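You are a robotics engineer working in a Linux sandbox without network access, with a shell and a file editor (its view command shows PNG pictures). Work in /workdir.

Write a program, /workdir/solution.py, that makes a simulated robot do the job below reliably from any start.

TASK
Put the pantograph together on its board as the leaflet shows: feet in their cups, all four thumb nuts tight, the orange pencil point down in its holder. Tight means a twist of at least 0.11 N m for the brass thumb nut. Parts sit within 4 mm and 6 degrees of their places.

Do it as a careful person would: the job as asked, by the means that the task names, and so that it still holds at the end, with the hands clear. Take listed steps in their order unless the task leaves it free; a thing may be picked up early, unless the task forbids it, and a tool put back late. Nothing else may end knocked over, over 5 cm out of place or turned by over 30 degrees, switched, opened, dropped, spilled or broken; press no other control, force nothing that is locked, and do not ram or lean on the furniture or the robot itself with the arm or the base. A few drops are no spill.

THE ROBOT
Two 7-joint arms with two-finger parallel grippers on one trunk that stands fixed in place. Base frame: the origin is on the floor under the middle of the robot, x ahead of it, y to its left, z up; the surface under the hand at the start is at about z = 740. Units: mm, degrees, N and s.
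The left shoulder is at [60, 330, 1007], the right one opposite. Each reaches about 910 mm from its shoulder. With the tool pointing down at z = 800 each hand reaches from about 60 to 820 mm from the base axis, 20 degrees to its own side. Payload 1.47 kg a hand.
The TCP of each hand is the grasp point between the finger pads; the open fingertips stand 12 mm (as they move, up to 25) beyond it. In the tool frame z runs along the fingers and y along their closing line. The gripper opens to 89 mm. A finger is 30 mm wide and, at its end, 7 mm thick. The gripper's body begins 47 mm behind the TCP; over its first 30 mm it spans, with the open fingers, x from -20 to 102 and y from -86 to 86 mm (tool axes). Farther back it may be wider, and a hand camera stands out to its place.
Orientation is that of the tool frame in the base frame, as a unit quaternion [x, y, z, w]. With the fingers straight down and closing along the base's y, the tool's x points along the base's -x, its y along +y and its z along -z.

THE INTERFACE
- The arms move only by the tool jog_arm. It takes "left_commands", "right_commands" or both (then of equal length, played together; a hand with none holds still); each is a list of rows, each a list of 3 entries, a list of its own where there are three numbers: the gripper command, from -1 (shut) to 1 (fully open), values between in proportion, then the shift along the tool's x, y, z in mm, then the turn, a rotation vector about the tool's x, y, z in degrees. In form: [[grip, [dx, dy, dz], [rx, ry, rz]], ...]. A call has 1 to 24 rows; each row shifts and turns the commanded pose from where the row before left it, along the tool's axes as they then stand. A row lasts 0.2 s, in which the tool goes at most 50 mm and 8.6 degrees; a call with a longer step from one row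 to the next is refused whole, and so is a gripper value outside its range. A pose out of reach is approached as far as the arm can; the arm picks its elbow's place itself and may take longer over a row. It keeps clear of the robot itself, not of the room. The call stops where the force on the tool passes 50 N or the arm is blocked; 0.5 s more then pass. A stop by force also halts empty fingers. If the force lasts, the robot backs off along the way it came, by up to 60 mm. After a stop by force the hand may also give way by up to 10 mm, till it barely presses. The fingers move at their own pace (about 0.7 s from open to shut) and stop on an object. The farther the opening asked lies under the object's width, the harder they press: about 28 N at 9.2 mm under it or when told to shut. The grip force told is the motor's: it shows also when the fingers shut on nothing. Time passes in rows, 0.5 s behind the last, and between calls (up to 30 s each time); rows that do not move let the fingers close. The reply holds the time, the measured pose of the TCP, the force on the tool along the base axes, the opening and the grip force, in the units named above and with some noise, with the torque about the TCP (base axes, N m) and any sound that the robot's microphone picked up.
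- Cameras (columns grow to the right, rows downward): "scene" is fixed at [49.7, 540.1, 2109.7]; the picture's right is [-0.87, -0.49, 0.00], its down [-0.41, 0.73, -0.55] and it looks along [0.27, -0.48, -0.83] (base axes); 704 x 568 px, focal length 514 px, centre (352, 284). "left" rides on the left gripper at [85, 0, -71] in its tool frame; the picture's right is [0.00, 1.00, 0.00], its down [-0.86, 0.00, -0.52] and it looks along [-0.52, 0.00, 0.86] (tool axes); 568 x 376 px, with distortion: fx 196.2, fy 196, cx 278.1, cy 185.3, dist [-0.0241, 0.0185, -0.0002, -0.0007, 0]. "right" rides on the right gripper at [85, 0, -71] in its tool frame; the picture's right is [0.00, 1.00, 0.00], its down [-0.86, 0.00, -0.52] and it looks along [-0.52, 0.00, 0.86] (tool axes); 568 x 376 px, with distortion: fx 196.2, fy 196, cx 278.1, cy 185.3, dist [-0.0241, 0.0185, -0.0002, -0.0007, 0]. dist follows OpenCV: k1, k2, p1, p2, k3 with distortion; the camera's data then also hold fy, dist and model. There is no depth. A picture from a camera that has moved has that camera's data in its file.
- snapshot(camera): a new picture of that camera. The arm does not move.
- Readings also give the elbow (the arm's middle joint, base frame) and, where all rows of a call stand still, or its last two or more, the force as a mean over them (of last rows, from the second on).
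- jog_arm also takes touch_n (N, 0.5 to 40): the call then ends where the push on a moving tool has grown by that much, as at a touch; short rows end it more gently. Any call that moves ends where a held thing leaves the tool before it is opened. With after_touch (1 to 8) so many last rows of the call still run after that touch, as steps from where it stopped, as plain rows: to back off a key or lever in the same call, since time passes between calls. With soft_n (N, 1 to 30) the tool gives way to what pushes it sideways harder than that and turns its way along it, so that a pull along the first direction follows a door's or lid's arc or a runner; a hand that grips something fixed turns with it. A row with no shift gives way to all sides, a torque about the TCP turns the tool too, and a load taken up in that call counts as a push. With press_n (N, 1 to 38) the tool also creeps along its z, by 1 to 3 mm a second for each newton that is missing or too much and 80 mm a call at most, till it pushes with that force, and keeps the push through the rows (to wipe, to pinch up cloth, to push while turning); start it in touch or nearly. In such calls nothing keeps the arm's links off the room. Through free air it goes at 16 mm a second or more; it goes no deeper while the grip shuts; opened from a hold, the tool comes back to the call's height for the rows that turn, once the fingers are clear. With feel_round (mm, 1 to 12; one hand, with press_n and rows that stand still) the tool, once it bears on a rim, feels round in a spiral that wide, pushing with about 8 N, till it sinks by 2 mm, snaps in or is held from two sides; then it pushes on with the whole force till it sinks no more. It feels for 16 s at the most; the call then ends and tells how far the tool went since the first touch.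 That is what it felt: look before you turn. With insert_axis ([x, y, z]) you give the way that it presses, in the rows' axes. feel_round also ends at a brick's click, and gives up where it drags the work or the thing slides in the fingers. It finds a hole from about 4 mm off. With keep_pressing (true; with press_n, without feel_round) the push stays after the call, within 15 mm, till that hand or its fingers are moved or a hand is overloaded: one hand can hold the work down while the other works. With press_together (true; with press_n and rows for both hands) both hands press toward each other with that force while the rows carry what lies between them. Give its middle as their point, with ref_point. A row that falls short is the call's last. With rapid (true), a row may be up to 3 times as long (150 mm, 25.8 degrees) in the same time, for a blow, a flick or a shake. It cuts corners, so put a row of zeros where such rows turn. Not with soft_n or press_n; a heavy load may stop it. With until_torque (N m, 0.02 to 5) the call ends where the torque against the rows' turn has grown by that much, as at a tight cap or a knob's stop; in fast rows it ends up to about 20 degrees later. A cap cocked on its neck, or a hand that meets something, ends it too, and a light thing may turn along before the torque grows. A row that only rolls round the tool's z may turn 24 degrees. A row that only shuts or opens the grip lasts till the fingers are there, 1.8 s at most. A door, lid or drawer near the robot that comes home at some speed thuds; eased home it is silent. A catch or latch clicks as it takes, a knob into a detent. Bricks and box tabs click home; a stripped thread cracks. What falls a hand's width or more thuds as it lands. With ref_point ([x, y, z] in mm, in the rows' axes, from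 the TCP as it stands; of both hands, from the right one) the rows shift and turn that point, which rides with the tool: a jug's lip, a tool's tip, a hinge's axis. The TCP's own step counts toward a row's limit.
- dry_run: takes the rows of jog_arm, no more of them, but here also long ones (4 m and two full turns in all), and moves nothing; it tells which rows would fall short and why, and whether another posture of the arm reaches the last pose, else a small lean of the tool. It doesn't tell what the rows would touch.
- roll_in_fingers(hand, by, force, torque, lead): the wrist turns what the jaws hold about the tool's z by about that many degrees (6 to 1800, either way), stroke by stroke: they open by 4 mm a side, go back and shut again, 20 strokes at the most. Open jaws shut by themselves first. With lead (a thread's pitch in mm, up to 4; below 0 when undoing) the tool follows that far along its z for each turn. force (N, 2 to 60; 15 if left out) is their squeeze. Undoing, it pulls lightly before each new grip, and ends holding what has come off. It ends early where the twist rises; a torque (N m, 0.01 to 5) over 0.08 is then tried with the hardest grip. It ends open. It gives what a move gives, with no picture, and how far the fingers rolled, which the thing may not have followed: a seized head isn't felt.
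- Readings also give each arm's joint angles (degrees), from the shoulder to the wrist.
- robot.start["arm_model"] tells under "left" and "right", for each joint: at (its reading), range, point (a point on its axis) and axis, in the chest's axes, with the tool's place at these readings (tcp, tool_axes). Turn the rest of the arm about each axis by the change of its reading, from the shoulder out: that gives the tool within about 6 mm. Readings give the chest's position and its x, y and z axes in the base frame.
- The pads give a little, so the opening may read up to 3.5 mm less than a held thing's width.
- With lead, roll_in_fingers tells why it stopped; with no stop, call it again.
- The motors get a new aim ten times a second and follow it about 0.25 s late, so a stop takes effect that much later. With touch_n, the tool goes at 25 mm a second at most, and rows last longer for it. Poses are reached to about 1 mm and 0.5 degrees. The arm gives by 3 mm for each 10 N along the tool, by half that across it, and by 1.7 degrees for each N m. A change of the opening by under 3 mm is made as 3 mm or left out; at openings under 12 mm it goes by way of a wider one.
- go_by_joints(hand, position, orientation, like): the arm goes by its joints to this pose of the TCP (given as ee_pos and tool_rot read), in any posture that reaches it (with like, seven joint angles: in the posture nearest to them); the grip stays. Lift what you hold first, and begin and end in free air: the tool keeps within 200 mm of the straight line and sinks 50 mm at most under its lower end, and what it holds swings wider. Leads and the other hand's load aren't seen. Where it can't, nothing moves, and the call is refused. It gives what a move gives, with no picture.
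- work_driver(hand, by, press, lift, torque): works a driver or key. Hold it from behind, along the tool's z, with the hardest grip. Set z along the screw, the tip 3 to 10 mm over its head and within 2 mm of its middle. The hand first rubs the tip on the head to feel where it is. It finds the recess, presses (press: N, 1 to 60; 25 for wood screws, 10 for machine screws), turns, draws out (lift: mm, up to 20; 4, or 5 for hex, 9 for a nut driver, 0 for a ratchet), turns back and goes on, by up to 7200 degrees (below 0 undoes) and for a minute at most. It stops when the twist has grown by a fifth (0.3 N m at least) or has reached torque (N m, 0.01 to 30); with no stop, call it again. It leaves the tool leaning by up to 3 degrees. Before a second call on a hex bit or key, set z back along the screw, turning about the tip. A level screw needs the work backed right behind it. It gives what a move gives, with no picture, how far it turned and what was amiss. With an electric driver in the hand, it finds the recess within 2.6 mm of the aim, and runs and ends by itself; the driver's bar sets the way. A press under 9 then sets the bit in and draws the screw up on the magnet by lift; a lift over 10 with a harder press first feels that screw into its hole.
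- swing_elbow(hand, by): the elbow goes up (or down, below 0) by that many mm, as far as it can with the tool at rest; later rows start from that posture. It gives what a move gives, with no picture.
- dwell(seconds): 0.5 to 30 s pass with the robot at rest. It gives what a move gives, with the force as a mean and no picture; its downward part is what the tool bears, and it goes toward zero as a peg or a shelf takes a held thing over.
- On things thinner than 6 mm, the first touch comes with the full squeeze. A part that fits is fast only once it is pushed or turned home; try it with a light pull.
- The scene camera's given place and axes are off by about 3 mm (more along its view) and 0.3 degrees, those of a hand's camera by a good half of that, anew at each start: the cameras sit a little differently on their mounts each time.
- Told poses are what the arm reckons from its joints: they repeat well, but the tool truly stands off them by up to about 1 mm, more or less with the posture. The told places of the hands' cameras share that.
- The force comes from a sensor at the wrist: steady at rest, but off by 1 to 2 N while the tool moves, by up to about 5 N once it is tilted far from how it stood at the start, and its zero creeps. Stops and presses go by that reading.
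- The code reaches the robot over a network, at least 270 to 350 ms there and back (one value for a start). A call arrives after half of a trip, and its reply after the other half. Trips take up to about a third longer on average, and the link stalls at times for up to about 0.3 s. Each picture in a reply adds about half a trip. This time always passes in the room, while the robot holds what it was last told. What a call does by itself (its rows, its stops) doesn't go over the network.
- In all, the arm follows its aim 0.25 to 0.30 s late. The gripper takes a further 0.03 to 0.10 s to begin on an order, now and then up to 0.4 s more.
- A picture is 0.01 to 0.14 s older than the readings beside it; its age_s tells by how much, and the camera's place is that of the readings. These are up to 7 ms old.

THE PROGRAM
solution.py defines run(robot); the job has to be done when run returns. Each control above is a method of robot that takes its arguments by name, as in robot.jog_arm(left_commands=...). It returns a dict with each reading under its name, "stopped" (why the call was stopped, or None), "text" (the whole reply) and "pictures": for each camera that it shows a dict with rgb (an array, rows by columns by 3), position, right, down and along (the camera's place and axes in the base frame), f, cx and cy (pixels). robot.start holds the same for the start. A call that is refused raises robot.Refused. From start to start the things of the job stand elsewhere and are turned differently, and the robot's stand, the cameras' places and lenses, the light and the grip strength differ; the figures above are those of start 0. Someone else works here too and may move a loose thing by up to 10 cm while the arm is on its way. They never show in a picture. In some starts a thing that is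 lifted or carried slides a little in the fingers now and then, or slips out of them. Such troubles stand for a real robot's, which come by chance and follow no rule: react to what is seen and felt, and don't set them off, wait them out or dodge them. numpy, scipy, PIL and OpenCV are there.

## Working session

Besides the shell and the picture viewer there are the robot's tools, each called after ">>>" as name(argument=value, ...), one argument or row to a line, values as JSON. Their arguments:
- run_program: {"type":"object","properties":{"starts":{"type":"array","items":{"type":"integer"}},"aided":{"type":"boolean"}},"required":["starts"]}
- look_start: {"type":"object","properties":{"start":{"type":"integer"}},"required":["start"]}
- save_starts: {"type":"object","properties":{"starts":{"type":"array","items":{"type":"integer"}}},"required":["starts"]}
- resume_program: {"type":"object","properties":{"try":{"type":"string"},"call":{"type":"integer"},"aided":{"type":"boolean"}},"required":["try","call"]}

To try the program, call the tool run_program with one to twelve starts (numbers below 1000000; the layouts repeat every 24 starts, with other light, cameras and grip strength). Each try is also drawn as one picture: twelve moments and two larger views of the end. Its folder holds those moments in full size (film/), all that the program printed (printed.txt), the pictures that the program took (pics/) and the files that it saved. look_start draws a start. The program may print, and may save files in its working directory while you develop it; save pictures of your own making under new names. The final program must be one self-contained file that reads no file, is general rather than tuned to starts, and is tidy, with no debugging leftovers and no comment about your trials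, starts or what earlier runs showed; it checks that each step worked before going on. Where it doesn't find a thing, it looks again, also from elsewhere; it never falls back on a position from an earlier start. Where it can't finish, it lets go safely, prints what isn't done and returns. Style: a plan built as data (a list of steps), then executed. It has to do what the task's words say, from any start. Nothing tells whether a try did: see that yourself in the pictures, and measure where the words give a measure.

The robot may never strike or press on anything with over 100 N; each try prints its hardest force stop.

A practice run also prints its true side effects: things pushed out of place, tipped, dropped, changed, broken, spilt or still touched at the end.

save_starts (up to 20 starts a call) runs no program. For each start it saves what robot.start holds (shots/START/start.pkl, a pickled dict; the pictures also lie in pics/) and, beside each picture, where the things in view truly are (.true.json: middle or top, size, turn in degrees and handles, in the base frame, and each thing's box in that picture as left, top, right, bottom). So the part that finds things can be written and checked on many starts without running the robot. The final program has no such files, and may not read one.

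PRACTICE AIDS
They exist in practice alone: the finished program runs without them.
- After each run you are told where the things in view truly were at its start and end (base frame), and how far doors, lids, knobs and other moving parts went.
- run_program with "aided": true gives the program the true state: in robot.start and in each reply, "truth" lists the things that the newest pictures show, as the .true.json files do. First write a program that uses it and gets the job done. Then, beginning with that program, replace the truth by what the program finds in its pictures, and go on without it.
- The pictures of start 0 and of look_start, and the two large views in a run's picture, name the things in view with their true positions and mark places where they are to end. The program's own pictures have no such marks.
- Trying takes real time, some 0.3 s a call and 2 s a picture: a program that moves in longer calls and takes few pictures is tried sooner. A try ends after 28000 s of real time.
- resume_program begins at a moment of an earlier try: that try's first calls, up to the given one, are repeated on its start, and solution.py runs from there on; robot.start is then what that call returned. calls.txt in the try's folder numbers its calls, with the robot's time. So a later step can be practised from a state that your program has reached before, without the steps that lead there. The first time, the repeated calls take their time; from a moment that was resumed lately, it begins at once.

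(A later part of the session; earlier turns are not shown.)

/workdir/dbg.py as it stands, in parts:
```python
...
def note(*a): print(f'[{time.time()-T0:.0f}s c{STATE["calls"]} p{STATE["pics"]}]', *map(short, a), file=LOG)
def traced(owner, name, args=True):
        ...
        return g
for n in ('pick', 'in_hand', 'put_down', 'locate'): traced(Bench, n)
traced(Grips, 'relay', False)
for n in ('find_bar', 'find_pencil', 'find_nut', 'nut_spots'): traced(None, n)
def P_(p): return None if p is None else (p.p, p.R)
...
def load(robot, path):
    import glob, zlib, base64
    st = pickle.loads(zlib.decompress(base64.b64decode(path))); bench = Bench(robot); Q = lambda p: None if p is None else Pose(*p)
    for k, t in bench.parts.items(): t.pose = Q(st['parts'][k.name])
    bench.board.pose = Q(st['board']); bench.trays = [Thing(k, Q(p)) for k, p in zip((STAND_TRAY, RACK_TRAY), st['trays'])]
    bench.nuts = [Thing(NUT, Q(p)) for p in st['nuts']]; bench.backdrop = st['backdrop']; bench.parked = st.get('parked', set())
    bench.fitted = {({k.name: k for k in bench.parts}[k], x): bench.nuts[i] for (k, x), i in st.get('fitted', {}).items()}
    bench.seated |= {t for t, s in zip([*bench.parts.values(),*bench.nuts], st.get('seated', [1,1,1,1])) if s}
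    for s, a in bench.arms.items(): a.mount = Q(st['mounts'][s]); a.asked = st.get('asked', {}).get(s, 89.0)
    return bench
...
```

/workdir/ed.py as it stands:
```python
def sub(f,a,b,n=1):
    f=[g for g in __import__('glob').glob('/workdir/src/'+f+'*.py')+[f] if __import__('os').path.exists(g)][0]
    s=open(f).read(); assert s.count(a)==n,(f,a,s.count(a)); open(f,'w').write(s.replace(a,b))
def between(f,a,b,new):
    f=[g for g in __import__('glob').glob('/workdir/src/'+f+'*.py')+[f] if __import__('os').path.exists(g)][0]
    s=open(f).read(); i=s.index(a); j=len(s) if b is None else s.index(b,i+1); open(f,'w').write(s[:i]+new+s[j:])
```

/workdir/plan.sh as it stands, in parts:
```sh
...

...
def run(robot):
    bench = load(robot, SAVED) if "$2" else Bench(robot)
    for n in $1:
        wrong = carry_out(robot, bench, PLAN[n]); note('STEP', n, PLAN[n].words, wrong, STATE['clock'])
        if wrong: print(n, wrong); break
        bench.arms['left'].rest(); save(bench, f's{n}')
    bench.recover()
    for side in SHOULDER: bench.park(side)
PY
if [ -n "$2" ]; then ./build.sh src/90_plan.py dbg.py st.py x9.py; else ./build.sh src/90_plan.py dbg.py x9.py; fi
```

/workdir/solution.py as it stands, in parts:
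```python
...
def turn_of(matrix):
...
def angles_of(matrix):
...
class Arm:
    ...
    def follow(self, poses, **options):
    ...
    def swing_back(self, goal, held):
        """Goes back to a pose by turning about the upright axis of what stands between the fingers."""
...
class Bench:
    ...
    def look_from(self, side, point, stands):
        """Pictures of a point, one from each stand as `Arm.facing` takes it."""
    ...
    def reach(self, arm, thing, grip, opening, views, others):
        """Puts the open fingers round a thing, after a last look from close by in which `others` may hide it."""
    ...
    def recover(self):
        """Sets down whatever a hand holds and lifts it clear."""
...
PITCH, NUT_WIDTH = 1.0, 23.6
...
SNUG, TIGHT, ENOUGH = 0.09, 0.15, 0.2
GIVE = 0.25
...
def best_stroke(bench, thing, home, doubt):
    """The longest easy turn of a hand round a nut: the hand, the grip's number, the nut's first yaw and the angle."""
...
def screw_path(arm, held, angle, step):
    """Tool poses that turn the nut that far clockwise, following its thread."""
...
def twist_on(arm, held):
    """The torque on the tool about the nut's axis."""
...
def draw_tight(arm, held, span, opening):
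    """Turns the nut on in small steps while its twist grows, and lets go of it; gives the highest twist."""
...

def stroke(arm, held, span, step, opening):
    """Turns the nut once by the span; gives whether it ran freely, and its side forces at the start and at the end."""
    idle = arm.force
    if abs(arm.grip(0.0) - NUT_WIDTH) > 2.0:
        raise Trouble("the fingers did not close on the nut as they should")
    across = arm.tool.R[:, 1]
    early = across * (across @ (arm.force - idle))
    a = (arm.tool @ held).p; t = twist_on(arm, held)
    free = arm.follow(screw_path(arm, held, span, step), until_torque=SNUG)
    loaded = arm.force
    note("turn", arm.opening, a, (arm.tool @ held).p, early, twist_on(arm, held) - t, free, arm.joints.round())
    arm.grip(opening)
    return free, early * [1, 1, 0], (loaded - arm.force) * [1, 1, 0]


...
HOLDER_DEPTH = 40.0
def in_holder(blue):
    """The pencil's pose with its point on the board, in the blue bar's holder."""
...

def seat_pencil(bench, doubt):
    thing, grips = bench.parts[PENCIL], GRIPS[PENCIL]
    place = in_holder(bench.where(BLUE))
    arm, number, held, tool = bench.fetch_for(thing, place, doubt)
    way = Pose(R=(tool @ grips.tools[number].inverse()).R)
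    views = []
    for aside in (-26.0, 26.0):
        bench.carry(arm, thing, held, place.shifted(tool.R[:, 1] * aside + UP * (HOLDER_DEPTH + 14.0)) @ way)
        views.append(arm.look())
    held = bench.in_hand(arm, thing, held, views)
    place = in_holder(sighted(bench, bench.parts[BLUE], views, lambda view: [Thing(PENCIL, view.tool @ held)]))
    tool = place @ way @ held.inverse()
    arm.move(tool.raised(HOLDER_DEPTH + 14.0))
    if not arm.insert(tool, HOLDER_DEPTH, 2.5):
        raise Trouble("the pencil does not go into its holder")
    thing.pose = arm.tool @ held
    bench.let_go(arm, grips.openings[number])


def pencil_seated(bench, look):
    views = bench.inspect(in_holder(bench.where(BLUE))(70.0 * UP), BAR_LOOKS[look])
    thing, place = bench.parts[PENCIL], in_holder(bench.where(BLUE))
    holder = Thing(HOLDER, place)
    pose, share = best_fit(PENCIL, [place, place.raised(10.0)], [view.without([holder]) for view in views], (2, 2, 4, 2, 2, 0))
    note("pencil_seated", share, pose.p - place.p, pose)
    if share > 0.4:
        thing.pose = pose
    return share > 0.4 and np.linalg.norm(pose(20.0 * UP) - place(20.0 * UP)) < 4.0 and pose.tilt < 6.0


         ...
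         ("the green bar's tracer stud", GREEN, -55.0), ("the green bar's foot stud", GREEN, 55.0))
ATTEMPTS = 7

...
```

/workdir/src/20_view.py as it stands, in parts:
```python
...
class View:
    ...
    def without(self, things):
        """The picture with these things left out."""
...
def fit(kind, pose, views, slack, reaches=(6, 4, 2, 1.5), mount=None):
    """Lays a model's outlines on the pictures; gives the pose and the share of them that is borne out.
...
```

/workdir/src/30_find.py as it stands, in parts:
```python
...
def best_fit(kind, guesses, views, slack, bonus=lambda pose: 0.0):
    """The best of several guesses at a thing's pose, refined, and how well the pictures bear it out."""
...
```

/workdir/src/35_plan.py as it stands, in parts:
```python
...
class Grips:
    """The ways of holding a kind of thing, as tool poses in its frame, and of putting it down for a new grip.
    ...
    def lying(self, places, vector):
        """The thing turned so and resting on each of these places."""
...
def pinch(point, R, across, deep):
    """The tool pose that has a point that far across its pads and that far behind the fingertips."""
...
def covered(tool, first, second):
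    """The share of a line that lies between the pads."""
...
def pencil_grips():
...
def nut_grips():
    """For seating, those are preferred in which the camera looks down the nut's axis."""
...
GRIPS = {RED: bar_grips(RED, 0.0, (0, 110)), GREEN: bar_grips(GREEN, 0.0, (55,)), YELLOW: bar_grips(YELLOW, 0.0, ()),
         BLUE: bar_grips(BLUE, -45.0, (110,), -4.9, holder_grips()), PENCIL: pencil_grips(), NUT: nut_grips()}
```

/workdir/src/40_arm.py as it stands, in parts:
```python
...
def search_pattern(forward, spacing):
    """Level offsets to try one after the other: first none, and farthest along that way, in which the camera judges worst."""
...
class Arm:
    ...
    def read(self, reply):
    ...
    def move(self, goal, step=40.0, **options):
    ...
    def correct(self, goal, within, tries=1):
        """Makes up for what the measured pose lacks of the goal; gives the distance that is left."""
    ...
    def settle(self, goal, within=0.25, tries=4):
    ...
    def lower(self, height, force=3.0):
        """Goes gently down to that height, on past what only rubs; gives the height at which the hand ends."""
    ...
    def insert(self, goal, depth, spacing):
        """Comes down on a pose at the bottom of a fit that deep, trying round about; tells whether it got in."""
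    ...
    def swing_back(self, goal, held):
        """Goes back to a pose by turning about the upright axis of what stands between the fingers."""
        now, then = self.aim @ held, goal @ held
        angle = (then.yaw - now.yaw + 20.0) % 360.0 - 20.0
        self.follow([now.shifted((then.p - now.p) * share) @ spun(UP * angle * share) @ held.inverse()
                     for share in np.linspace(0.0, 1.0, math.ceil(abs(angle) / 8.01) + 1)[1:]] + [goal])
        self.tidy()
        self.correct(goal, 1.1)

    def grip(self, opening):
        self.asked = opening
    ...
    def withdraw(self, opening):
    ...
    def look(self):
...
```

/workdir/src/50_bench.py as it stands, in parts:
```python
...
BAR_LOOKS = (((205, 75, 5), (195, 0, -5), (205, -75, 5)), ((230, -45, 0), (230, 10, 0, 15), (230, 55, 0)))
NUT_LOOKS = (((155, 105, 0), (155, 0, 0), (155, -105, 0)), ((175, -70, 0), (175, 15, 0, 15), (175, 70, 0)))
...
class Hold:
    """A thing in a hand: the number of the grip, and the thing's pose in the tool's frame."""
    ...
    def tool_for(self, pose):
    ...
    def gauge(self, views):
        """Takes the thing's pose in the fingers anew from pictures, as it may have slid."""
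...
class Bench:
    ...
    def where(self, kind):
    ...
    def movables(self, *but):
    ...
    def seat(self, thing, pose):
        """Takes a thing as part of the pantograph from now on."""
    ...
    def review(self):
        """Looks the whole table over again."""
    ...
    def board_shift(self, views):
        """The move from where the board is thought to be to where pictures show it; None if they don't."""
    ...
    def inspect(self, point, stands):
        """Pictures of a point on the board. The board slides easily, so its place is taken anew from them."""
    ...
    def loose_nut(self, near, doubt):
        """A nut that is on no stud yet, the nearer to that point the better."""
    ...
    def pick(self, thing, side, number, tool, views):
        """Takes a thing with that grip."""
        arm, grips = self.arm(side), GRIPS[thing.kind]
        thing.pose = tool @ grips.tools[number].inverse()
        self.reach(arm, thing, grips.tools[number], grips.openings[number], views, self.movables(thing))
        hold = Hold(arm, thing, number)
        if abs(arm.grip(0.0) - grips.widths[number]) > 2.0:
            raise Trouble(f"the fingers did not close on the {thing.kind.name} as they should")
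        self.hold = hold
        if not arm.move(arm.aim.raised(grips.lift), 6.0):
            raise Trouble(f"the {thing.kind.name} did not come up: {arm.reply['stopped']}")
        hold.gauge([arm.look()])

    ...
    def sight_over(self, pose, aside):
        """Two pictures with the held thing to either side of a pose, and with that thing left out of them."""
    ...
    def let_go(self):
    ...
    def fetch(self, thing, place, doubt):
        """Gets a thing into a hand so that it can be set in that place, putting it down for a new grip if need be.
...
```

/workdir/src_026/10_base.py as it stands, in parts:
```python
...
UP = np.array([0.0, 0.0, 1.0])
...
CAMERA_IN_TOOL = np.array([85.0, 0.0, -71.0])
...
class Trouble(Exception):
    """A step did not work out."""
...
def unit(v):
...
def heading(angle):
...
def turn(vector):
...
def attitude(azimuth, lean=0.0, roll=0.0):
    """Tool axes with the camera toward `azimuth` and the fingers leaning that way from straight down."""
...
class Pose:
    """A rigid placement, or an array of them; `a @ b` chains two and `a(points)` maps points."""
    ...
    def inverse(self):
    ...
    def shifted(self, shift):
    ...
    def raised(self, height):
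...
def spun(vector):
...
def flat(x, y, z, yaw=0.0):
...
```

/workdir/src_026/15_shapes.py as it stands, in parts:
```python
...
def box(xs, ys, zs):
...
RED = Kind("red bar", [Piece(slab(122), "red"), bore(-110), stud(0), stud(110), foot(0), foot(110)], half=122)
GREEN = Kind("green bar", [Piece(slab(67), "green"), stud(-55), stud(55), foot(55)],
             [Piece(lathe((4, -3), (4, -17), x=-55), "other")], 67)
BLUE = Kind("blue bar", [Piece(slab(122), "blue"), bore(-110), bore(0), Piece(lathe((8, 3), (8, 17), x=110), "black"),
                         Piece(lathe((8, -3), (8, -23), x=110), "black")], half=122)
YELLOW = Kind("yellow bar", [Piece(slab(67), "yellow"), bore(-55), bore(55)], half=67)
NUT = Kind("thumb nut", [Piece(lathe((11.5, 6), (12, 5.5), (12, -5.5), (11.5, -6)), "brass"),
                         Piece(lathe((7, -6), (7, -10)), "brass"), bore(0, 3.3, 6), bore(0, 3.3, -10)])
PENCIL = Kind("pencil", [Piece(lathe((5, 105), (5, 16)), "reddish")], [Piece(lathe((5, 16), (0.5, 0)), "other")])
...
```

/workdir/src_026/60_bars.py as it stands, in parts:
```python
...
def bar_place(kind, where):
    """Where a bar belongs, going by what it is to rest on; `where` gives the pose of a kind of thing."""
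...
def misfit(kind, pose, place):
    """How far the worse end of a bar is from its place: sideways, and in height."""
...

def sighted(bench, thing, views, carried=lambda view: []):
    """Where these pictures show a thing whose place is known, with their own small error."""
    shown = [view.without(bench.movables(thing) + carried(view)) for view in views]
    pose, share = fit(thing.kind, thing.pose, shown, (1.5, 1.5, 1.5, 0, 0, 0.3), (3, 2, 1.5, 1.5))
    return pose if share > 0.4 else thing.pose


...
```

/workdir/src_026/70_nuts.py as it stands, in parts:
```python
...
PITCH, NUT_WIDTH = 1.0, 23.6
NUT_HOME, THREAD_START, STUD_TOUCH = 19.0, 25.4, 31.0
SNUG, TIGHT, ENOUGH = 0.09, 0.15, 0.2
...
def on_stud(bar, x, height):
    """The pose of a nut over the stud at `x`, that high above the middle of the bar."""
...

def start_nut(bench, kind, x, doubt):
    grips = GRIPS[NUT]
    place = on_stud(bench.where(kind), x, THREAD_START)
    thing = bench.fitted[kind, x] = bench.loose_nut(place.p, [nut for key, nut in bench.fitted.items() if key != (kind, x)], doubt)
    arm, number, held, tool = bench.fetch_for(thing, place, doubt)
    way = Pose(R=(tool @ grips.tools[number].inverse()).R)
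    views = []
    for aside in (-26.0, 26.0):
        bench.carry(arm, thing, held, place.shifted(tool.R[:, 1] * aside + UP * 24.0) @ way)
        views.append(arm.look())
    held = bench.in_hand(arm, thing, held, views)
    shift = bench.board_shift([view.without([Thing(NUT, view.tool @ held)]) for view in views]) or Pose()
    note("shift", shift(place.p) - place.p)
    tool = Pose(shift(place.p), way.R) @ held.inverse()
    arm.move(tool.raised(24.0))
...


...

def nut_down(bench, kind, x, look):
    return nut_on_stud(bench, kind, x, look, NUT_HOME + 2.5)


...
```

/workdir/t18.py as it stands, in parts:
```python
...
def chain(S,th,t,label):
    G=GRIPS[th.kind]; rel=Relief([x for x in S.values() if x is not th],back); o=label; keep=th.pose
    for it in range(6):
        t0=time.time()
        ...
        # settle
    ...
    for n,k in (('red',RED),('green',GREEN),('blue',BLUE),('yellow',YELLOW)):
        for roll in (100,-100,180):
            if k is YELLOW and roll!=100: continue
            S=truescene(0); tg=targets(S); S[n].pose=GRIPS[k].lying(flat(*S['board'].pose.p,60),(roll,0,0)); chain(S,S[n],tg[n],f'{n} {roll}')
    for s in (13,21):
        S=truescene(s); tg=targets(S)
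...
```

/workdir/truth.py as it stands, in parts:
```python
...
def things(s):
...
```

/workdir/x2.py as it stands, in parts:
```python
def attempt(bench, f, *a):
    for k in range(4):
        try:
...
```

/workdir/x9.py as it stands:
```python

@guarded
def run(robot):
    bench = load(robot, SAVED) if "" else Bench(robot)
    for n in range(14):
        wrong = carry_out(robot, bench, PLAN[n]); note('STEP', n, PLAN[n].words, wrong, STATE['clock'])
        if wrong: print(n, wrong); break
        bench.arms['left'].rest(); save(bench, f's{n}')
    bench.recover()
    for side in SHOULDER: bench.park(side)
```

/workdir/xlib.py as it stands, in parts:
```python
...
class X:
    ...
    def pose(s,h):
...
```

View /workdir/v/a.png

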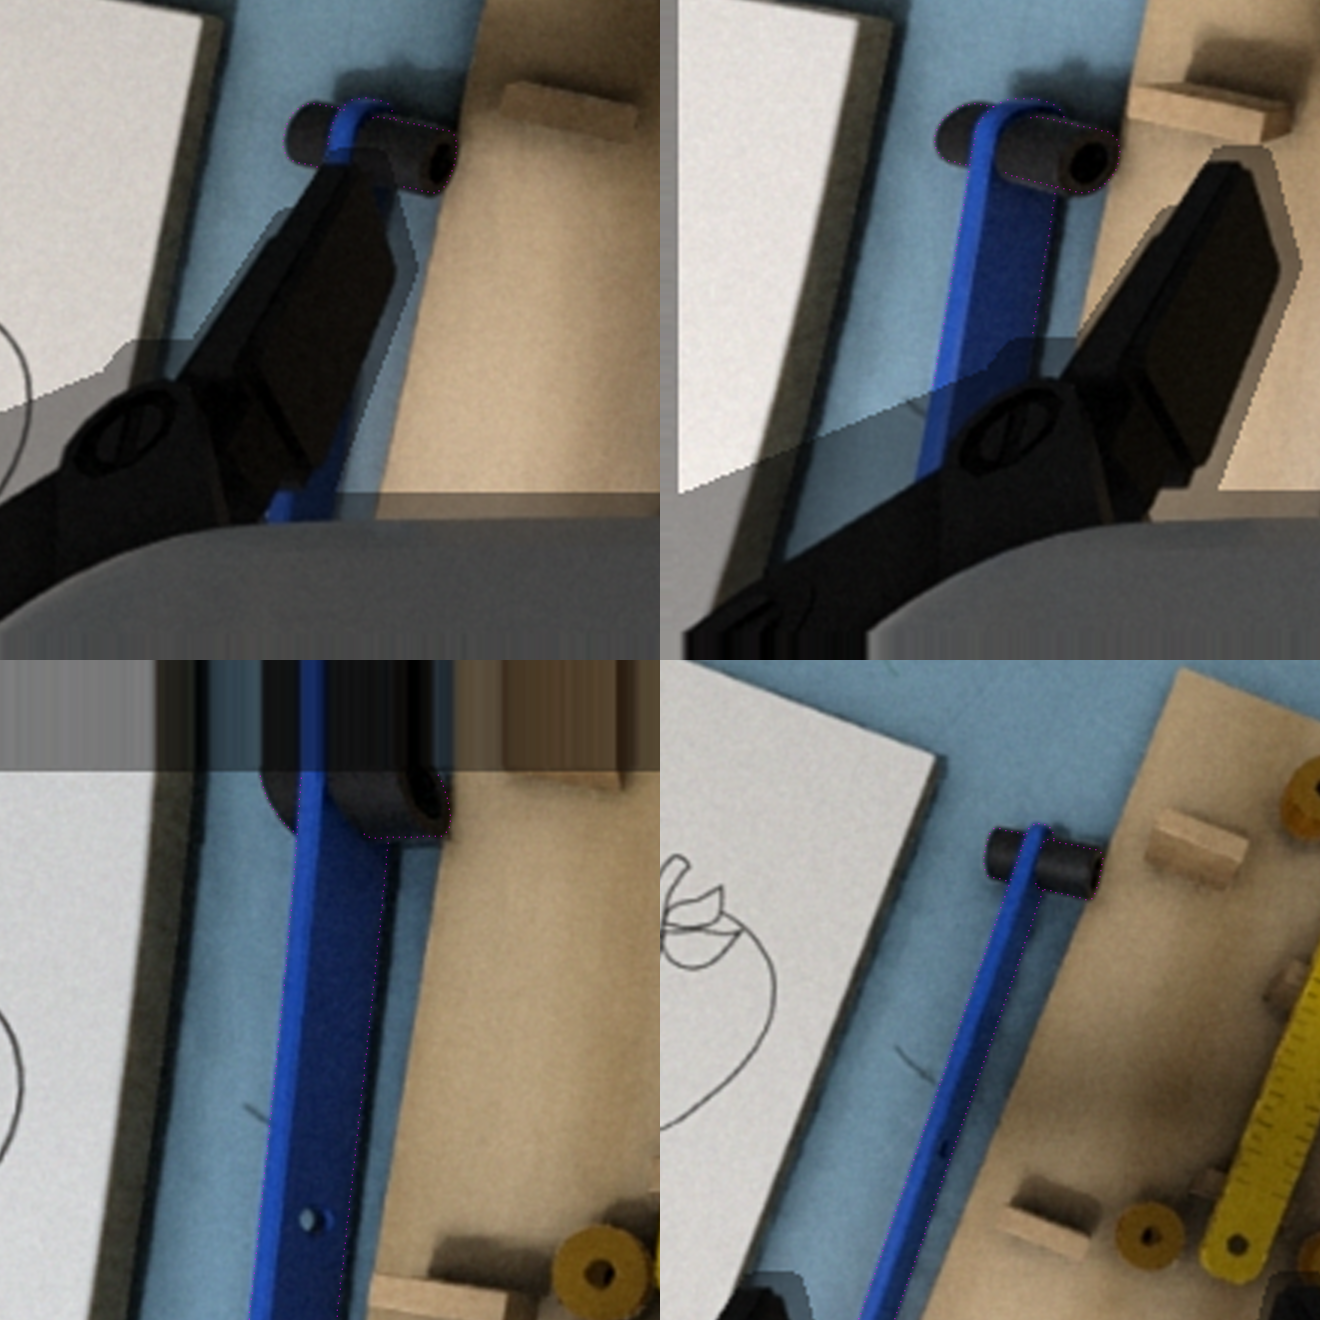

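```bash
cd /workdir && cat > e_tmp.py <<'EOF'
from ed import *
between('35','def holder_grips','def pencil_grips','''def peg_grips(x, width, top, roll=0.0):
    """Grips with a corner of the pads on a stud or the holder, by which a bar that lies on its side is rolled over."""
    for way, lean, sign, short in itertools.product((90, -90), range(50, 76, 5), (1, -1), (-2.0, 0.0, 1.5, 3.0, 4.5)):
        corner = np.array([x, 0.0, 4.5]) - sign * short * heading(way)
        tool = pinch(corner, attitude(way, sign * lean), -15.0 * sign, 0.0)
        share = covered(tool, (x, 0, 4), (x, 0, top))
        if share > 0.4:
            yield spun([roll, 0, 0]) @ tool, width, 1.0 + 8.0 * (1.0 - share), np.inf


def bar_grips(kind, best_place, bulges, pegs=(), pitch=0.0, toppled=90.0):
    ways = [way for peg in pegs for way in peg_grips(*peg)]
    for place, way, lean in itertools.product(np.arange(24.0 - kind.half, kind.half - 23.0, 8.0), (0, 180), range(-20, 56, 5)):
        R, slant = attitude(way, lean), math.radians(abs(lean))
        for roll, width, depth in ((0, 20, 9), (0, 20, 5), (0, 20, 1.5), (180, 20, 9), (180, 20, 2), (90, 6, 6), (-90, 6, 6)):
            length = min(30.0, (depth + 2.0) * 2.0 / max(math.sin(2.0 * slant), 0.01))
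            if length > (6.0 if kind is YELLOW else 12.0) and all(abs(place - x) > 30.0 for x in bulges) and (roll == 0 or lean % 10 == 0):
                tip = np.array([place, 0.0, 15.0 * math.sin(slant) - depth])
                price = ((place - best_place) / 55.0) ** 2 + (30.0 - length) / 12.0 + 2.0 * (depth < 3) + ((lean - 15) / 35.0) ** 2
                ways.append((spun([roll, 0, 0]) @ pinch(tip, R, 0.0, 0.0), width, price, 0.0))
    upright = (0.0, pitch, 0.0)
    rests = [((roll, pitch, 0.0), upright, abs(roll) / 3.0) for roll in (0, 10, -10, 20, -20)]
    rests += [((roll, 0.0, 0.0), (roll, 0.0, 0.0), 10.0) for roll in (toppled, -toppled)]
    return Grips(kind, ways, (0, 180) if kind is YELLOW else (0,), 14.0, rests)


''')
between('35','GRIPS = ',None,'''GRIPS = {RED: bar_grips(RED, 0.0, (0, 110), [(0, 5.8, 20)]), GREEN: bar_grips(GREEN, 0.0, (55,), [(55, 5.8, 20)]),
         BLUE: bar_grips(BLUE, -45.0, (110,), [(110, 16, 17), (110, 16, 23, 180)], -4.9, 84.3),
         YELLOW: bar_grips(YELLOW, 0.0, ()), PENCIL: pencil_grips(), NUT: nut_grips()}
''')
EOF
python3 e_tmp.py; python3 - <<'EOF'
s=open('/workdir/t18.py').read()
s=s.replace("for roll in (100,-100,180):","for roll in (90,-100 if k is BLUE else -90,180):").replace("if k is YELLOW and roll!=100: continue","if k is YELLOW or roll==180 and k is not BLUE: continue").replace("for s in (13,21):","for s in ():").replace("range(6)","range(4)")
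s=s.replace("(roll,0,0)); chain","(roll,0,0)) if roll!=180 else GRIPS[k].lying(flat(*S['board'].pose.p,60),Rotation.from_matrix(turn([0,-3.5,0])@turn([180,0,0])).as_rotvec(degrees=True)); chain")
open('/workdir/t18.py','w').write(s)
EOF
time python3 t18.py
```

```text
[ 683. -115.  752.] -1.0 104.0 188
6 blue | 67 r w6 pick[  1.  10. -14.] put[89. 10.  6.] at [611.  80. 762.] t84 (1s) | 9 r w16 pick[180. -24.   0.] put[-52.  60. -10.] at [698.  20. 766.] t5 (2s) => 1.4 l [30. 10.  0.]
red 90 | 70 r w6 pick[60. 20.  0.] put[90. 20.  0.] at [564. -20. 750.] t90 (1s) | 10 r w6 pick[ -0. -15.   0.] put[-60.  65.   0.] at [638. -60. 770.] t10 (2s) => 0.4 l [30. 10.  0.]
red -90 | 13 l w6 pick[-30.  15.   0.] put[-120.  -55.   -0.] at [638.  39. 771.] t20 (2s) => 0.4 l [-30.  10.   0.]
green 90 | 70 r w6 pick[60. 30.  0.] put[-40.  30.   0.] at [687.   2. 762.] t90 (1s) | 12 r w6 pick[-130.  -20.    0.] put[-30.  70.  -0.] at [650.  20. 769.] t0 (2s) => 0.1 l [60. 10.  0.]
green -90 | 13 l w6 pick[150. -20.   0.] put[40. 70.  0.] at [674.  60. 769.] t0 (2s) => 0.1 l [-50.  10.   0.]
blue 90 | 67 r w6 pick[60. 20.  0.] put[92. 20. -6.] at [569.  20. 750.] t84 (1s) | 12 l w16 pick[ -0. -14.   0.] put[47. 69. 14.] at [734.  40. 766.] t5 (2s) => 6.1 l [-30.  20.   0.]
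blue -100 | 66 l w6 pick[-122.   10.   10.] put[-89.  10.  -6.] at [563.   0. 750.] t84 (1s) | 8 r w16 pick[180. -14.   0.] put[-37.  69. -14.] at [722.  40. 766.] t5 (1s) => 1.4 r [40. 25.  0.]
blue 180 => inf l [ -26.  -50. -175.]
real	0m20.555s
user	0m20.205s
sys	0m0.539s
```

```bash
cd /workdir && cat > e_tmp.py <<'EOF'
from ed import *
sub('35','pitch=0.0, toppled=90.0):','pitch=0.0, toppled=(90.0,)):')
sub('35','''    rests += [((roll, 0.0, 0.0), (roll, 0.0, 0.0), 10.0) for roll in (toppled, -toppled)]''','''    rests += [((way * roll, 0.0, 0.0), (way * roll, 0.0, 0.0), 10.0) for roll in toppled for way in (1, -1)]''')
sub('35','-4.9, 84.3),','-4.9, (84.3, 101.3)),')
sub('50','if abs(arm.grip(0.0) - grips.widths[number]) > 2.0:','if not -3.0 < arm.grip(0.0) - grips.widths[number] < 2.0:')
sub('40','''        """Goes back to a pose by turning about the upright axis of what stands between the fingers."""''',
'''        """Goes back to a pose by turning about the upright axis of what stands between the fingers; gives the angle."""''')
sub('40','''        self.correct(goal, 1.1)
''','''        self.correct(goal, 1.1)
        return angle
''')
between('60','def sighted',None,'''def sighted(bench, thing, views):
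    """Where these pictures show a thing whose place is known, with their own small error."""
    shown = [view.without(bench.movables(thing)) for view in views]
    pose, share = fit(thing.kind, thing.pose, shown, (1.5, 1.5, 1.5, 0, 0, 0.3), (3, 2, 1.5, 1.5))
    return pose if share > 0.4 else thing.pose


def turned_like(place, pose):
    """The place, end for end if the pose has it that way round."""
    return place @ spun(UP * 180.0 * (place.R[:, 0] @ pose.R[:, 0] < 0))


def seat_bar(bench, kind, doubt):
    thing, clear = bench.parts[kind], 3.0 + {RED: 15.0, GREEN: 3.0, BLUE: 18.0, YELLOW: 18.0}[kind]
    planned = bench.fetch(thing, bar_place(kind, bench.where), doubt)
    hold, arm = bench.hold, bench.hold.arm
    views = bench.sight_over(planned.raised(clear + 22.0), 30.0)
    place = turned_like(bar_place(kind, lambda other: sighted(bench, bench.things[other], views)), planned)
    arm.move(hold.tool_for(place).raised(clear + 22.0))
    for offset in search_pattern(place.R[:, 0], 1.3):
        tool = hold.tool_for(place).shifted(offset)
        arm.settle(tool.raised(clear))
        left = arm.lower(tool.p[2] - 2.0) - tool.p[2]
        f = arm.force, arm.torque
        hold.gauge([arm.look()])
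        note("seat", kind.name, offset, left, misfit(kind, thing.pose, place), arm.tool.p - tool.p, *f)
        if misfit(kind, thing.pose, place)[1] < min(4.0, clear - 3.6):
            return bench.let_go()
        arm.move(arm.aim.raised(clear + 4.0), 4.0)
    raise Trouble(f"the {kind.name} does not go down in its place")


def bar_seated(bench, kind, look):
    thing = bench.parts[kind]
    views = bench.inspect(bar_place(kind, bench.where).p, BAR_LOOKS[look])
    place = bar_place(kind, bench.where)
    board = sighted(bench, bench.board, views)
    above = [bench.parts[other] for other in (BLUE, YELLOW) if other is not kind] + bench.nuts
    guesses = [turned_like(place, thing.pose), thing.pose]
    pose, share = best_fit(kind, guesses, [view.without(above) for view in views], (3, 3, 3, 2, 3, 2))
    thing.pose = bench.board.pose @ board.inverse() @ pose
    aside, high = misfit(kind, thing.pose, place)
    note("check", kind.name, share, aside, high, place.inverse()(thing.pose(box((12.0 - kind.half, kind.half - 12.0), (0,), (0,)))).ravel(), board.p - bench.board.pose.p)
    if share < 0.4 or aside > 3.5 or high > (2.0 if kind in (RED, GREEN) else 4.0):
        return False
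    bench.seat(thing, flat(*thing.pose.p[:2], place.p[2], thing.pose.yaw))
    return True
''')
sub('70','19.0, 25.4, 31.0','19.0, 25.0, 31.0')
between('70','def start_nut','def nut_down','''def feel_stud(hold, place):
    """Touches the stud's top with the nut's collar, to learn how far along the line of sight the nut sits in the fingers.

    Tells whether the nut has gone onto the stud by itself.
    """
    arm, tool = hold.arm, hold.tool_for(place)
    arm.settle(tool.shifted(4.0 * tool.R[:, 1]).raised(STUD_TOUCH - THREAD_START + 7.0))
    height = THREAD_START + arm.lower(tool.p[2] - 1.0) - tool.p[2]
    note("feel", height - STUD_TOUCH, arm.force, unit(place.p - tool(CAMERA_IN_TOOL)))
    if height > STUD_TOUCH + 6.5:
        raise Trouble("something is in the way over the stud")
    if height > THREAD_START + 1.5:
        sight, early = unit(place.p - tool(CAMERA_IN_TOOL)), height - STUD_TOUCH
        aside = sight * [1, 1, 0] * (early - np.clip(early, -0.8, 0.8)) / max(-sight[2], 0.5)
        hold.pose = hold.pose.shifted(tool.R.T @ (aside - early * UP))
    arm.move(arm.aim.raised(3.0))


def start_nut(bench, kind, x, doubt):
    if (kind, x) in bench.fitted and any(nut_on_stud(bench, kind, x, look) for look in range(2)):
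        return
    bench.seated = [thing for thing in bench.seated if thing is not bench.fitted.get((kind, x))]
    place = on_stud(bench.where(kind), x, THREAD_START)
    thing = bench.fitted[kind, x] = bench.loose_nut(place.p, doubt)
    planned = bench.fetch(thing, place, doubt)
    hold = bench.hold
    shift = bench.board_shift(bench.sight_over(planned.raised(24.0), 26.0)) or Pose()
    note("shift", shift(place.p) - place.p)
    place = Pose(shift(place.p), planned.R)
    hold.arm.move(hold.tool_for(place).raised(24.0))
    feel_stud(hold, place)
    if not hold.arm.insert(hold.tool_for(place), STUD_TOUCH - THREAD_START, 1.2):
        raise Trouble("the nut does not go onto its stud")
    bench.let_go()


def nut_on_stud(bench, kind, x, look, highest=THREAD_START + 3.0):
    """Whether pictures show the nut on its stud, no higher than that."""
    thing = bench.fitted[kind, x]
    views = bench.inspect(on_stud(bench.where(kind), x, NUT_HOME).p, NUT_LOOKS[look])
    views = [view.without([nut for nut in bench.nuts if nut is not thing]) for view in views]
    guesses = [on_stud(bench.where(kind), x, height) for height in (NUT_HOME, THREAD_START, STUD_TOUCH)]
    pose, share = best_fit(NUT, guesses, views, (2, 2, 3, 0, 0, 0))
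    miss = pose.p - on_stud(bench.where(kind), x, 0.0).p
    note("nut_on_stud", kind.name, x, share, miss)
    if share < 0.35 or np.linalg.norm(miss[:2]) > 4.0 or not NUT_HOME - 2.5 < miss[2] < highest:
        return False
    bench.seat(thing, pose)
    return True


''')
EOF
python3 e_tmp.py; grep -E "insert|nut_on_stud" runs/026_start{18,4,0,8}/log.txt | cut -c1-170
```

```text
runs/026_start18/log.txt:[809s c308 p65] insert [0. 0. 0.] 4.51 [-0.27 -0.13  4.51] [0.  0.  0.7]
runs/026_start18/log.txt:[844s c317 p65] insert [1.2 0.  0. ] 5.41 [ 1.73 -0.03  5.41] [ 0.7 -0.2  0.7]
runs/026_start18/log.txt:[875s c325 p65] insert [-1.2  0.   0. ] -0.69 [-1.27  0.57 -0.69] [-0.2 -1.   2.5]
runs/026_start18/log.txt:[913s c341 p68] nut_on_stud red bar 0.00 0.63 [-0.11  0.26 24.76]
runs/026_start18/log.txt:[1634s c440 p74] nut_on_stud red bar 0.00 0.60 [-0.3   0.08 18.82]
runs/026_start18/log.txt:[1872s c521 p87] insert [0. 0. 0.] 4.23 [0.38 0.51 4.23] [-1.   0.4 -0.2]
runs/026_start18/log.txt:[1910s c530 p87] insert [1.2 0.  0. ] 4.03 [0.58 0.61 4.03] [-1.5  0.2 -0.1]
runs/026_start18/log.txt:[1952s c539 p87] insert [-1.2  0.   0. ] -0.67 [-1.12  0.71 -0.67] [-0.8 -0.2  0.3]
runs/026_start18/log.txt:[1987s c551 p90] nut_on_stud red bar 110.00 0.70 [-0.43 -0.33 24.99]
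runs/026_start18/log.txt:[2530s c656 p96] nut_on_stud red bar 110.00 0.65 [-0.37 -0.09 18.64]
runs/026_start18/log.txt:[2590s c699 p103] insert [0. 0. 0.] -0.79 [-0.02  0.1  -0.79] [ 0.8 -1.5  0.4]
runs/026_start18/log.txt:[2605s c711 p106] nut_on_stud green bar -55.00 0.62 [ 0.03  0.23 24.41]
runs/026_start18/log.txt:[3034s c812 p112] nut_on_stud green bar -55.00 0.58 [-0.88 -0.38 18.98]
runs/026_start18/log.txt:[3328s c933 p131] insert [0. 0. 0.] -0.33 [ 0.29  0.51 -0.33] [-1.5  1.   0.1]
runs/026_start18/log.txt:[3350s c945 p134] nut_on_stud green bar 55.00 0.69 [ 0.22  0.17 24.95]
runs/026_start18/log.txt:[4006s c1062 p140] nut_on_stud green bar 55.00 0.73 [ 0.09  0.88 19.32]
runs/026_start18/log.txt:[4152s c1130 p152] insert [0. 0. 0.] 3.74 [1.2  0.01 3.74] [-0.2  0.6  0.1]
runs/026_start4/log.txt:[921s c350 p72] insert [0. 0. 0.] 3.75 [ 0.58 -0.4   3.75] [ 0.3 -0.3  0.5]
runs/026_start4/log.txt:[963s c359 p72] insert [1.2 0.  0. ] 3.65 [1.28 0.4  3.65] [ 0.6 -0.4  0.3]
runs/026_start4/log.txt:[1004s c368 p72] insert [-1.2  0.   0. ] 2.55 [-1.82  0.6   2.55] [-0.1  0.1  0.1]
runs/026_start4/log.txt:[1047s c377 p72] insert [0.  1.2 0. ] 3.65 [0.08 1.3  3.65] [-0.1  0.   0.3]
runs/026_start4/log.txt:[1089s c386 p72] insert [-0.  -1.2  0. ] 3.65 [-0.32 -1.    3.65] [ 0.4 -0.1  0.2]
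runs/026_start4/log.txt:[1129s c395 p72] insert [1.27 1.27 0.  ] 3.85 [0.98 0.7  3.85] [ 0.5 -0.2  0.5]
runs/026_start4/log.txt:[1168s c404 p72] insert [-1.27 -1.27  0.  ] 3.25 [-1.12 -0.7   3.25] [ 0.5 -0.1 -0.3]
runs/026_start4/log.txt:[1209s c413 p72] insert [-1.27  1.27  0.  ] 3.45 [-0.02  1.3   3.45] [0.  0.1 0.3]
runs/026_start4/log.txt:[1249s c422 p72] insert [ 1.27 -1.27  0.  ] 3.65 [ 1.18 -1.3   3.65] [ 0.7 -0.5  0.2]
runs/026_start4/log.txt:[1290s c431 p72] insert [0. 0. 0.] 3.55 [ 0.38 -0.4   3.55] [ 0.6 -0.4  0.3]
runs/026_start4/log.txt:[1497s c494 p82] insert [0. 0. 0.] -2.64 [-0.17  0.23 -2.64] [ 0.6 -0.1 -0.1]
runs/026_start4/log.txt:[1535s c507 p85] nut_on_stud red bar 0.00 0.55 [-0.34 -0.04 25.45]
runs/026_start4/log.txt:[2160s c604 p91] nut_on_stud red bar 0.00 0.51 [-0.29  0.55 19.18]
runs/026_start4/log.txt:[2334s c660 p101] insert [0. 0. 0.] 4.11 [-0.13 -0.16  4.11] [ 0.3 -0.3  0.8]
runs/026_start4/log.txt:[2369s c670 p101] insert [1.2 0.  0. ] -0.09 [ 0.97  0.24 -0.09] [ 1.3 -0.1  0. ]
runs/026_start4/log.txt:[2386s c684 p104] nut_on_stud red bar 110.00 0.82 [-0.28 -0.85 24.55]
runs/026_start4/log.txt:[3826s c1201 p110] nut_on_stud red bar 110.00 0.69 [-0.09  0.37 19.24]
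runs/026_start4/log.txt:[3925s c1243 p117] insert [0. 0. 0.] -0.74 [ 0.09  0.15 -0.74] [0.1 0.1 3.2]
runs/026_start4/log.txt:[3947s c1255 p120] nut_on_stud green bar -55.00 0.62 [-0.23  0.45 24.82]
runs/026_start4/log.txt:[4501s c1356 p126] nut_on_stud green bar -55.00 0.55 [ 0.16  0.53 19.39]
runs/026_start4/log.txt:[4621s c1426 p141] insert [0. 0. 0.] -1.20 [-0.21 -0.04 -1.2 ] [ 0.1 -2.   1. ]
runs/026_start4/log.txt:[4653s c1440 p144] nut_on_stud green bar 55.00 0.71 [ 0.32  1.18 25.62]
runs/026_start4/log.txt:[5267s c1573 p150] nut_on_stud green bar 55.00 0.70 [-0.23  0.48 18.58]
runs/026_start4/log.txt:[5342s c1610 p156] insert [0. 0. 0.] 0.37 [0.09 0.26 0.37] [-0.6 -1.7  0.2]
runs/026_start0/log.txt:[1052s c378 p72] insert [0. 0. 0.] 1.33 [-0.1   0.21  1.33] [0.  0.6 0.1]
runs/026_start0/log.txt:[1087s c390 p75] nut_on_stud red bar 0.00 0.33 [-0.21  0.87 11.9 ]
runs/026_start0/log.txt:[1107s c399 p78] nut_on_stud red bar 0.00 0.47 [-1.43  0.06  4.21]
runs/026_start0/log.txt:[1518s c524 p100] insert [0. 0. 0.] 0.40 [0.39 0.36 0.4 ] [0.2 1.  0.3]
runs/026_start0/log.txt:[1551s c537 p103] nut_on_stud red bar 0.00 0.61 [-0.76  0.44 24.67]
runs/026_start0/log.txt:[2386s c660 p109] nut_on_stud red bar 0.00 0.64 [-0.24 -0.25 18.34]
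runs/026_start0/log.txt:[2447s c705 p116] insert [0. 0. 0.] -2.19 [-0.87  0.75 -2.19] [-1.2  0.1 -0.7]
runs/026_start0/log.txt:[2464s c718 p119] nut_on_stud red bar 110.00 0.73 [ 0.13 -0.11 24.91]
runs/026_start0/log.txt:[3246s c926 p125] nut_on_stud red bar 110.00 0.71 [-0.64 -0.11 19.28]
runs/026_start0/log.txt:[3329s c970 p132] insert [0. 0. 0.] -0.38 [ 0.64  0.01 -0.38] [ 0.5 -0.3  2.1]
runs/026_start0/log.txt:[3355s c983 p135] nut_on_stud green bar -55.00 0.48 [ 0.72 -0.18 24.39]
runs/026_start0/log.txt:[3866s c1086 p141] nut_on_stud green bar -55.00 0.49 [ 0.86  0.23 18.87]
runs/026_start0/log.txt:[3977s c1133 p148] insert [0. 0. 0.] -0.73 [ 0.53  0.2  -0.73] [ 0.1 -1.2  1.7]
runs/026_start0/log.txt:[4001s c1146 p151] nut_on_stud green bar 55.00 0.86 [-0.51  0.03 25.19]
runs/026_start0/log.txt:[4741s c1299 p157] nut_on_stud green bar 55.00 0.70 [ 0.16 -0.26 19.08]
runs/026_start0/log.txt:[4831s c1339 p163] insert [0. 0. 0.] -1.57 [-0.03  0.47 -1.57] [-1.2 -0.6  2.1]
runs/026_start8/log.txt:[1038s c369 p71] insert [0. 0. 0.] -0.05 [-0.14  0.04 -0.05] [-0.3  0.3  0.3]
runs/026_start8/log.txt:[1074s c382 p74] nut_on_stud red bar 0.00 0.61 [-0.    0.38 24.64]
runs/026_start8/log.txt:[1811s c483 p80] nut_on_stud red bar 0.00 0.57 [-0.22 -0.1  18.43]
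runs/026_start8/log.txt:[1954s c529 p87] insert [0. 0. 0.] -2.12 [-0.28  0.03 -2.12] [-0.3  0.5 -1.2]
runs/026_start8/log.txt:[1994s c542 p90] nut_on_stud red bar 110.00 0.83 [-0.01  0.28 24.56]
runs/026_start8/log.txt:[2714s c716 p96] nut_on_stud red bar 110.00 0.82 [ 0.18 -0.88 18.58]
runs/026_start8/log.txt:[2871s c793 p109] insert [0. 0. 0.] 5.09 [ 0.4  -0.09  5.09] [-1.2  1.2 -0.1]
runs/026_start8/log.txt:[2893s c802 p109] insert [1.2 0.  0. ] 6.19 [ 2.   -0.09  6.19] [-0.8  0.6  0.5]
runs/026_start8/log.txt:[2915s c811 p109] insert [-1.2  0.   0. ] 0.09 [-0.7   0.41  0.09] [0.2 1.3 2.7]
runs/026_start8/log.txt:[2933s c823 p112] nut_on_stud green bar -55.00 0.62 [-0.66 -0.04 24.44]
runs/026_start8/log.txt:[3490s c925 p118] nut_on_stud green bar -55.00 0.62 [-0.28  1.06 18.56]
runs/026_start8/log.txt:[3582s c964 p125] insert [0. 0. 0.] -0.68 [-0.09 -0.26 -0.68] [0.8 0.3 0.5]
runs/026_start8/log.txt:[3611s c976 p128] nut_on_stud green bar 55.00 0.80 [-0.69 -0.99 24.67]
runs/026_start8/log.txt:[4444s c1123 p134] nut_on_stud green bar 55.00 0.78 [-0.73 -1.03 18.25]
runs/026_start8/log.txt:[4545s c1161 p140] insert [0. 0. 0.] 1.25 [ 0.68 -0.46  1.25] [-0.3  2.   0.8]
```

```bash
cd /workdir && cat > e_tmp.py <<'EOF'
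from ed import *
between('70','    if height > THREAD_START + 1.5:','def start_nut','''    if height < THREAD_START + 1.5:
        return True
    sight, early = unit(place.p - tool(CAMERA_IN_TOOL)), height - STUD_TOUCH
    aside = sight * [1, 1, 0] * (early - np.clip(early, -0.8, 0.8)) / max(-sight[2], 0.5)
    hold.pose = hold.pose.shifted(tool.R.T @ (aside - early * UP))
    arm.move(arm.aim.raised(3.0))
    return False


''')
sub('70','''    feel_stud(hold, place)
    if not hold.arm.insert(''','''    if not feel_stud(hold, place) and not hold.arm.insert(''')
between('70','def stroke',None,'''def stroke(arm, held, span, near_end, opening):
    """Turns the nut once by the span; gives whether it ran freely, and its side forces at the start and at the end."""
    idle = arm.force
    if abs(arm.grip(0.0) - NUT_WIDTH) > 2.0:
        raise Trouble("the fingers did not close on the nut as they should")
    across = arm.tool.R[:, 1]
    early = across * (across @ (arm.force - idle))
    a = (arm.tool @ held).p; t = twist_on(arm, held)
    free = arm.follow(screw_path(arm, held, span, 4.0 if near_end else 8.0), until_torque=SNUG if near_end else ENOUGH)
    loaded = arm.force
    note("turn", arm.opening, a, (arm.tool @ held).p, early, twist_on(arm, held) - t, free, arm.joints.round())
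    arm.grip(opening)
    return free, early * [1, 1, 0], (loaded - arm.force) * [1, 1, 0]


def tighten_nut(bench, kind, x, doubt):
    """Runs the nut down stroke by stroke. Side forces would walk the board away, so each stroke's path gives in to them."""
    if doubt:
        start_nut(bench, kind, x, doubt)
        if not nut_on_stud(bench, kind, x, 0):
            raise Trouble("the nut is not on its stud")
    thing, grips = bench.fitted[kind, x], GRIPS[NUT]
    home = Pose((*thing.pose.p[:2], bench.where(kind).p[2] + NUT_HOME))
    side, number, yaw, span = best_stroke(bench, thing, home, doubt)
    note("stroke", side, grips.tools[number].inverse(), yaw, span)
    arm, held, opening = bench.arm(side), grips.tools[number].inverse(), grips.openings[number]
    high = thing.pose.p[2] - home.p[2]
    thing.pose = flat(*thing.pose.p, yaw)
    bench.reach(arm, thing, Pose(-high * UP) @ grips.tools[number], opening, bench.look_from(side, thing.pose.p, NUT_LOOKS[0][::2]), [])
    first, leverage = arm.tool, np.linalg.pinv(np.eye(3) - turn(-span * UP))
    left = high / PITCH * 360.0
    while left > -900.0:
        free, early, late = stroke(arm, held, span, left < span + 450.0, opening)
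        note("  late", late, held.p, left)
        if free:
            first = first.shifted(GIVE * early)
            held = held.shifted(first.R.T @ leverage @ (GIVE * (late - early)))
        left -= max(arm.swing_back(first, held), 15.0)
        if not free:
            twist = draw_tight(arm, held, span, opening)
            note("tight", twist, left)
            if twist > TIGHT:
                return arm.withdraw(opening)
            left -= arm.swing_back(first, held)
    raise Trouble("the nut does not get tight")
''')
between('80','def seat_pencil','def pencil_seated','''def seat_pencil(bench, doubt):
    planned = bench.fetch(bench.parts[PENCIL], in_holder(bench.where(BLUE)), doubt)
    views = bench.sight_over(planned.raised(HOLDER_DEPTH + 14.0), 26.0)
    arm = bench.hold.arm
    tool = bench.hold.tool_for(Pose(in_holder(sighted(bench, bench.parts[BLUE], views)).p, planned.R))
    arm.move(tool.raised(HOLDER_DEPTH + 14.0))
    if not arm.insert(tool, HOLDER_DEPTH, 2.5):
        raise Trouble("the pencil does not go into its holder")
    bench.let_go()


''')
sub('90','ATTEMPTS = 7','ATTEMPTS = 10')
sub('90','''                bench.recover()
            step.action(bench, *step.what, 1.5 * attempt)''','''                bench.recover()
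            if attempt % 3 == 2 and bench.board.pose:
                bench.review()
            step.action(bench, *step.what, min(1.5 * attempt, 6.0))''')
sub('dbg.py',"for n in ('pick', 'in_hand', 'put_down', 'locate'): traced(Bench, n)","""for n in ('pick', 'put_down', 'locate', 'nut_spots', 'review', 'recover'): traced(Bench, n)
_gauge = Hold.gauge
def gauge(self, views):
    before = self.pose
    try: _gauge(self, views)
    finally: note('gauge', self.thing, self.pose, 'd', self.pose.p - before.p, turn_of(self.pose.R @ before.R.T), 'w', self.arm.opening, 'tool', angles_of(self.arm.tool.R).round())
Hold.gauge = gauge""")
sub('dbg.py',"'find_nut', 'nut_spots')","'find_nut')")
sub('dbg.py',"bench.seated |= {t for t, s in zip([*bench.parts.values(),*bench.nuts], st.get('seated', [1,1,1,1])) if s}","bench.seated += [t for t, s in zip([*bench.parts.values(),*bench.nuts], st.get('seated', [1,1,1,1])) if s]")
EOF
python3 e_tmp.py; ./plan.sh "range(14)"; python3 - <<'EOF'
import ast,builtins,sys
src=open('/workdir/solution.py').read(); tree=ast.parse(src)
names=set(dir(builtins))
for n in ast.walk(tree):
    if isinstance(n,(ast.FunctionDef,ast.ClassDef)): names.add(n.name)
    if isinstance(n,ast.Name) and isinstance(n.ctx,ast.Store): names.add(n.id)
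    if isinstance(n,ast.arg): names.add(n.arg)
    if isinstance(n,(ast.Import,ast.ImportFrom)): names|={(a.asname or a.name).split('.')[0] for a in n.names}
    if isinstance(n,ast.ExceptHandler) and n.name: names.add(n.name)
print({n.id for n in ast.walk(tree) if isinstance(n,ast.Name) and n.id not in names})
attrs={n.name for n in ast.walk(tree) if isinstance(n,ast.FunctionDef)}|{n.attr for n in ast.walk(tree) if isinstance(n,ast.Attribute) and isinstance(n.ctx,ast.Store)}
print(sorted({n.attr for n in ast.walk(tree) if isinstance(n,ast.Attribute) and isinstance(n.value,ast.Name) and n.value.id in('bench','arm','hold','self','grips','view','relief','thing') and n.attr not in attrs}))
EOF
```

```text
1901 solution.py
{'SAVED'}
['ORIGIN', 'STEP']
```

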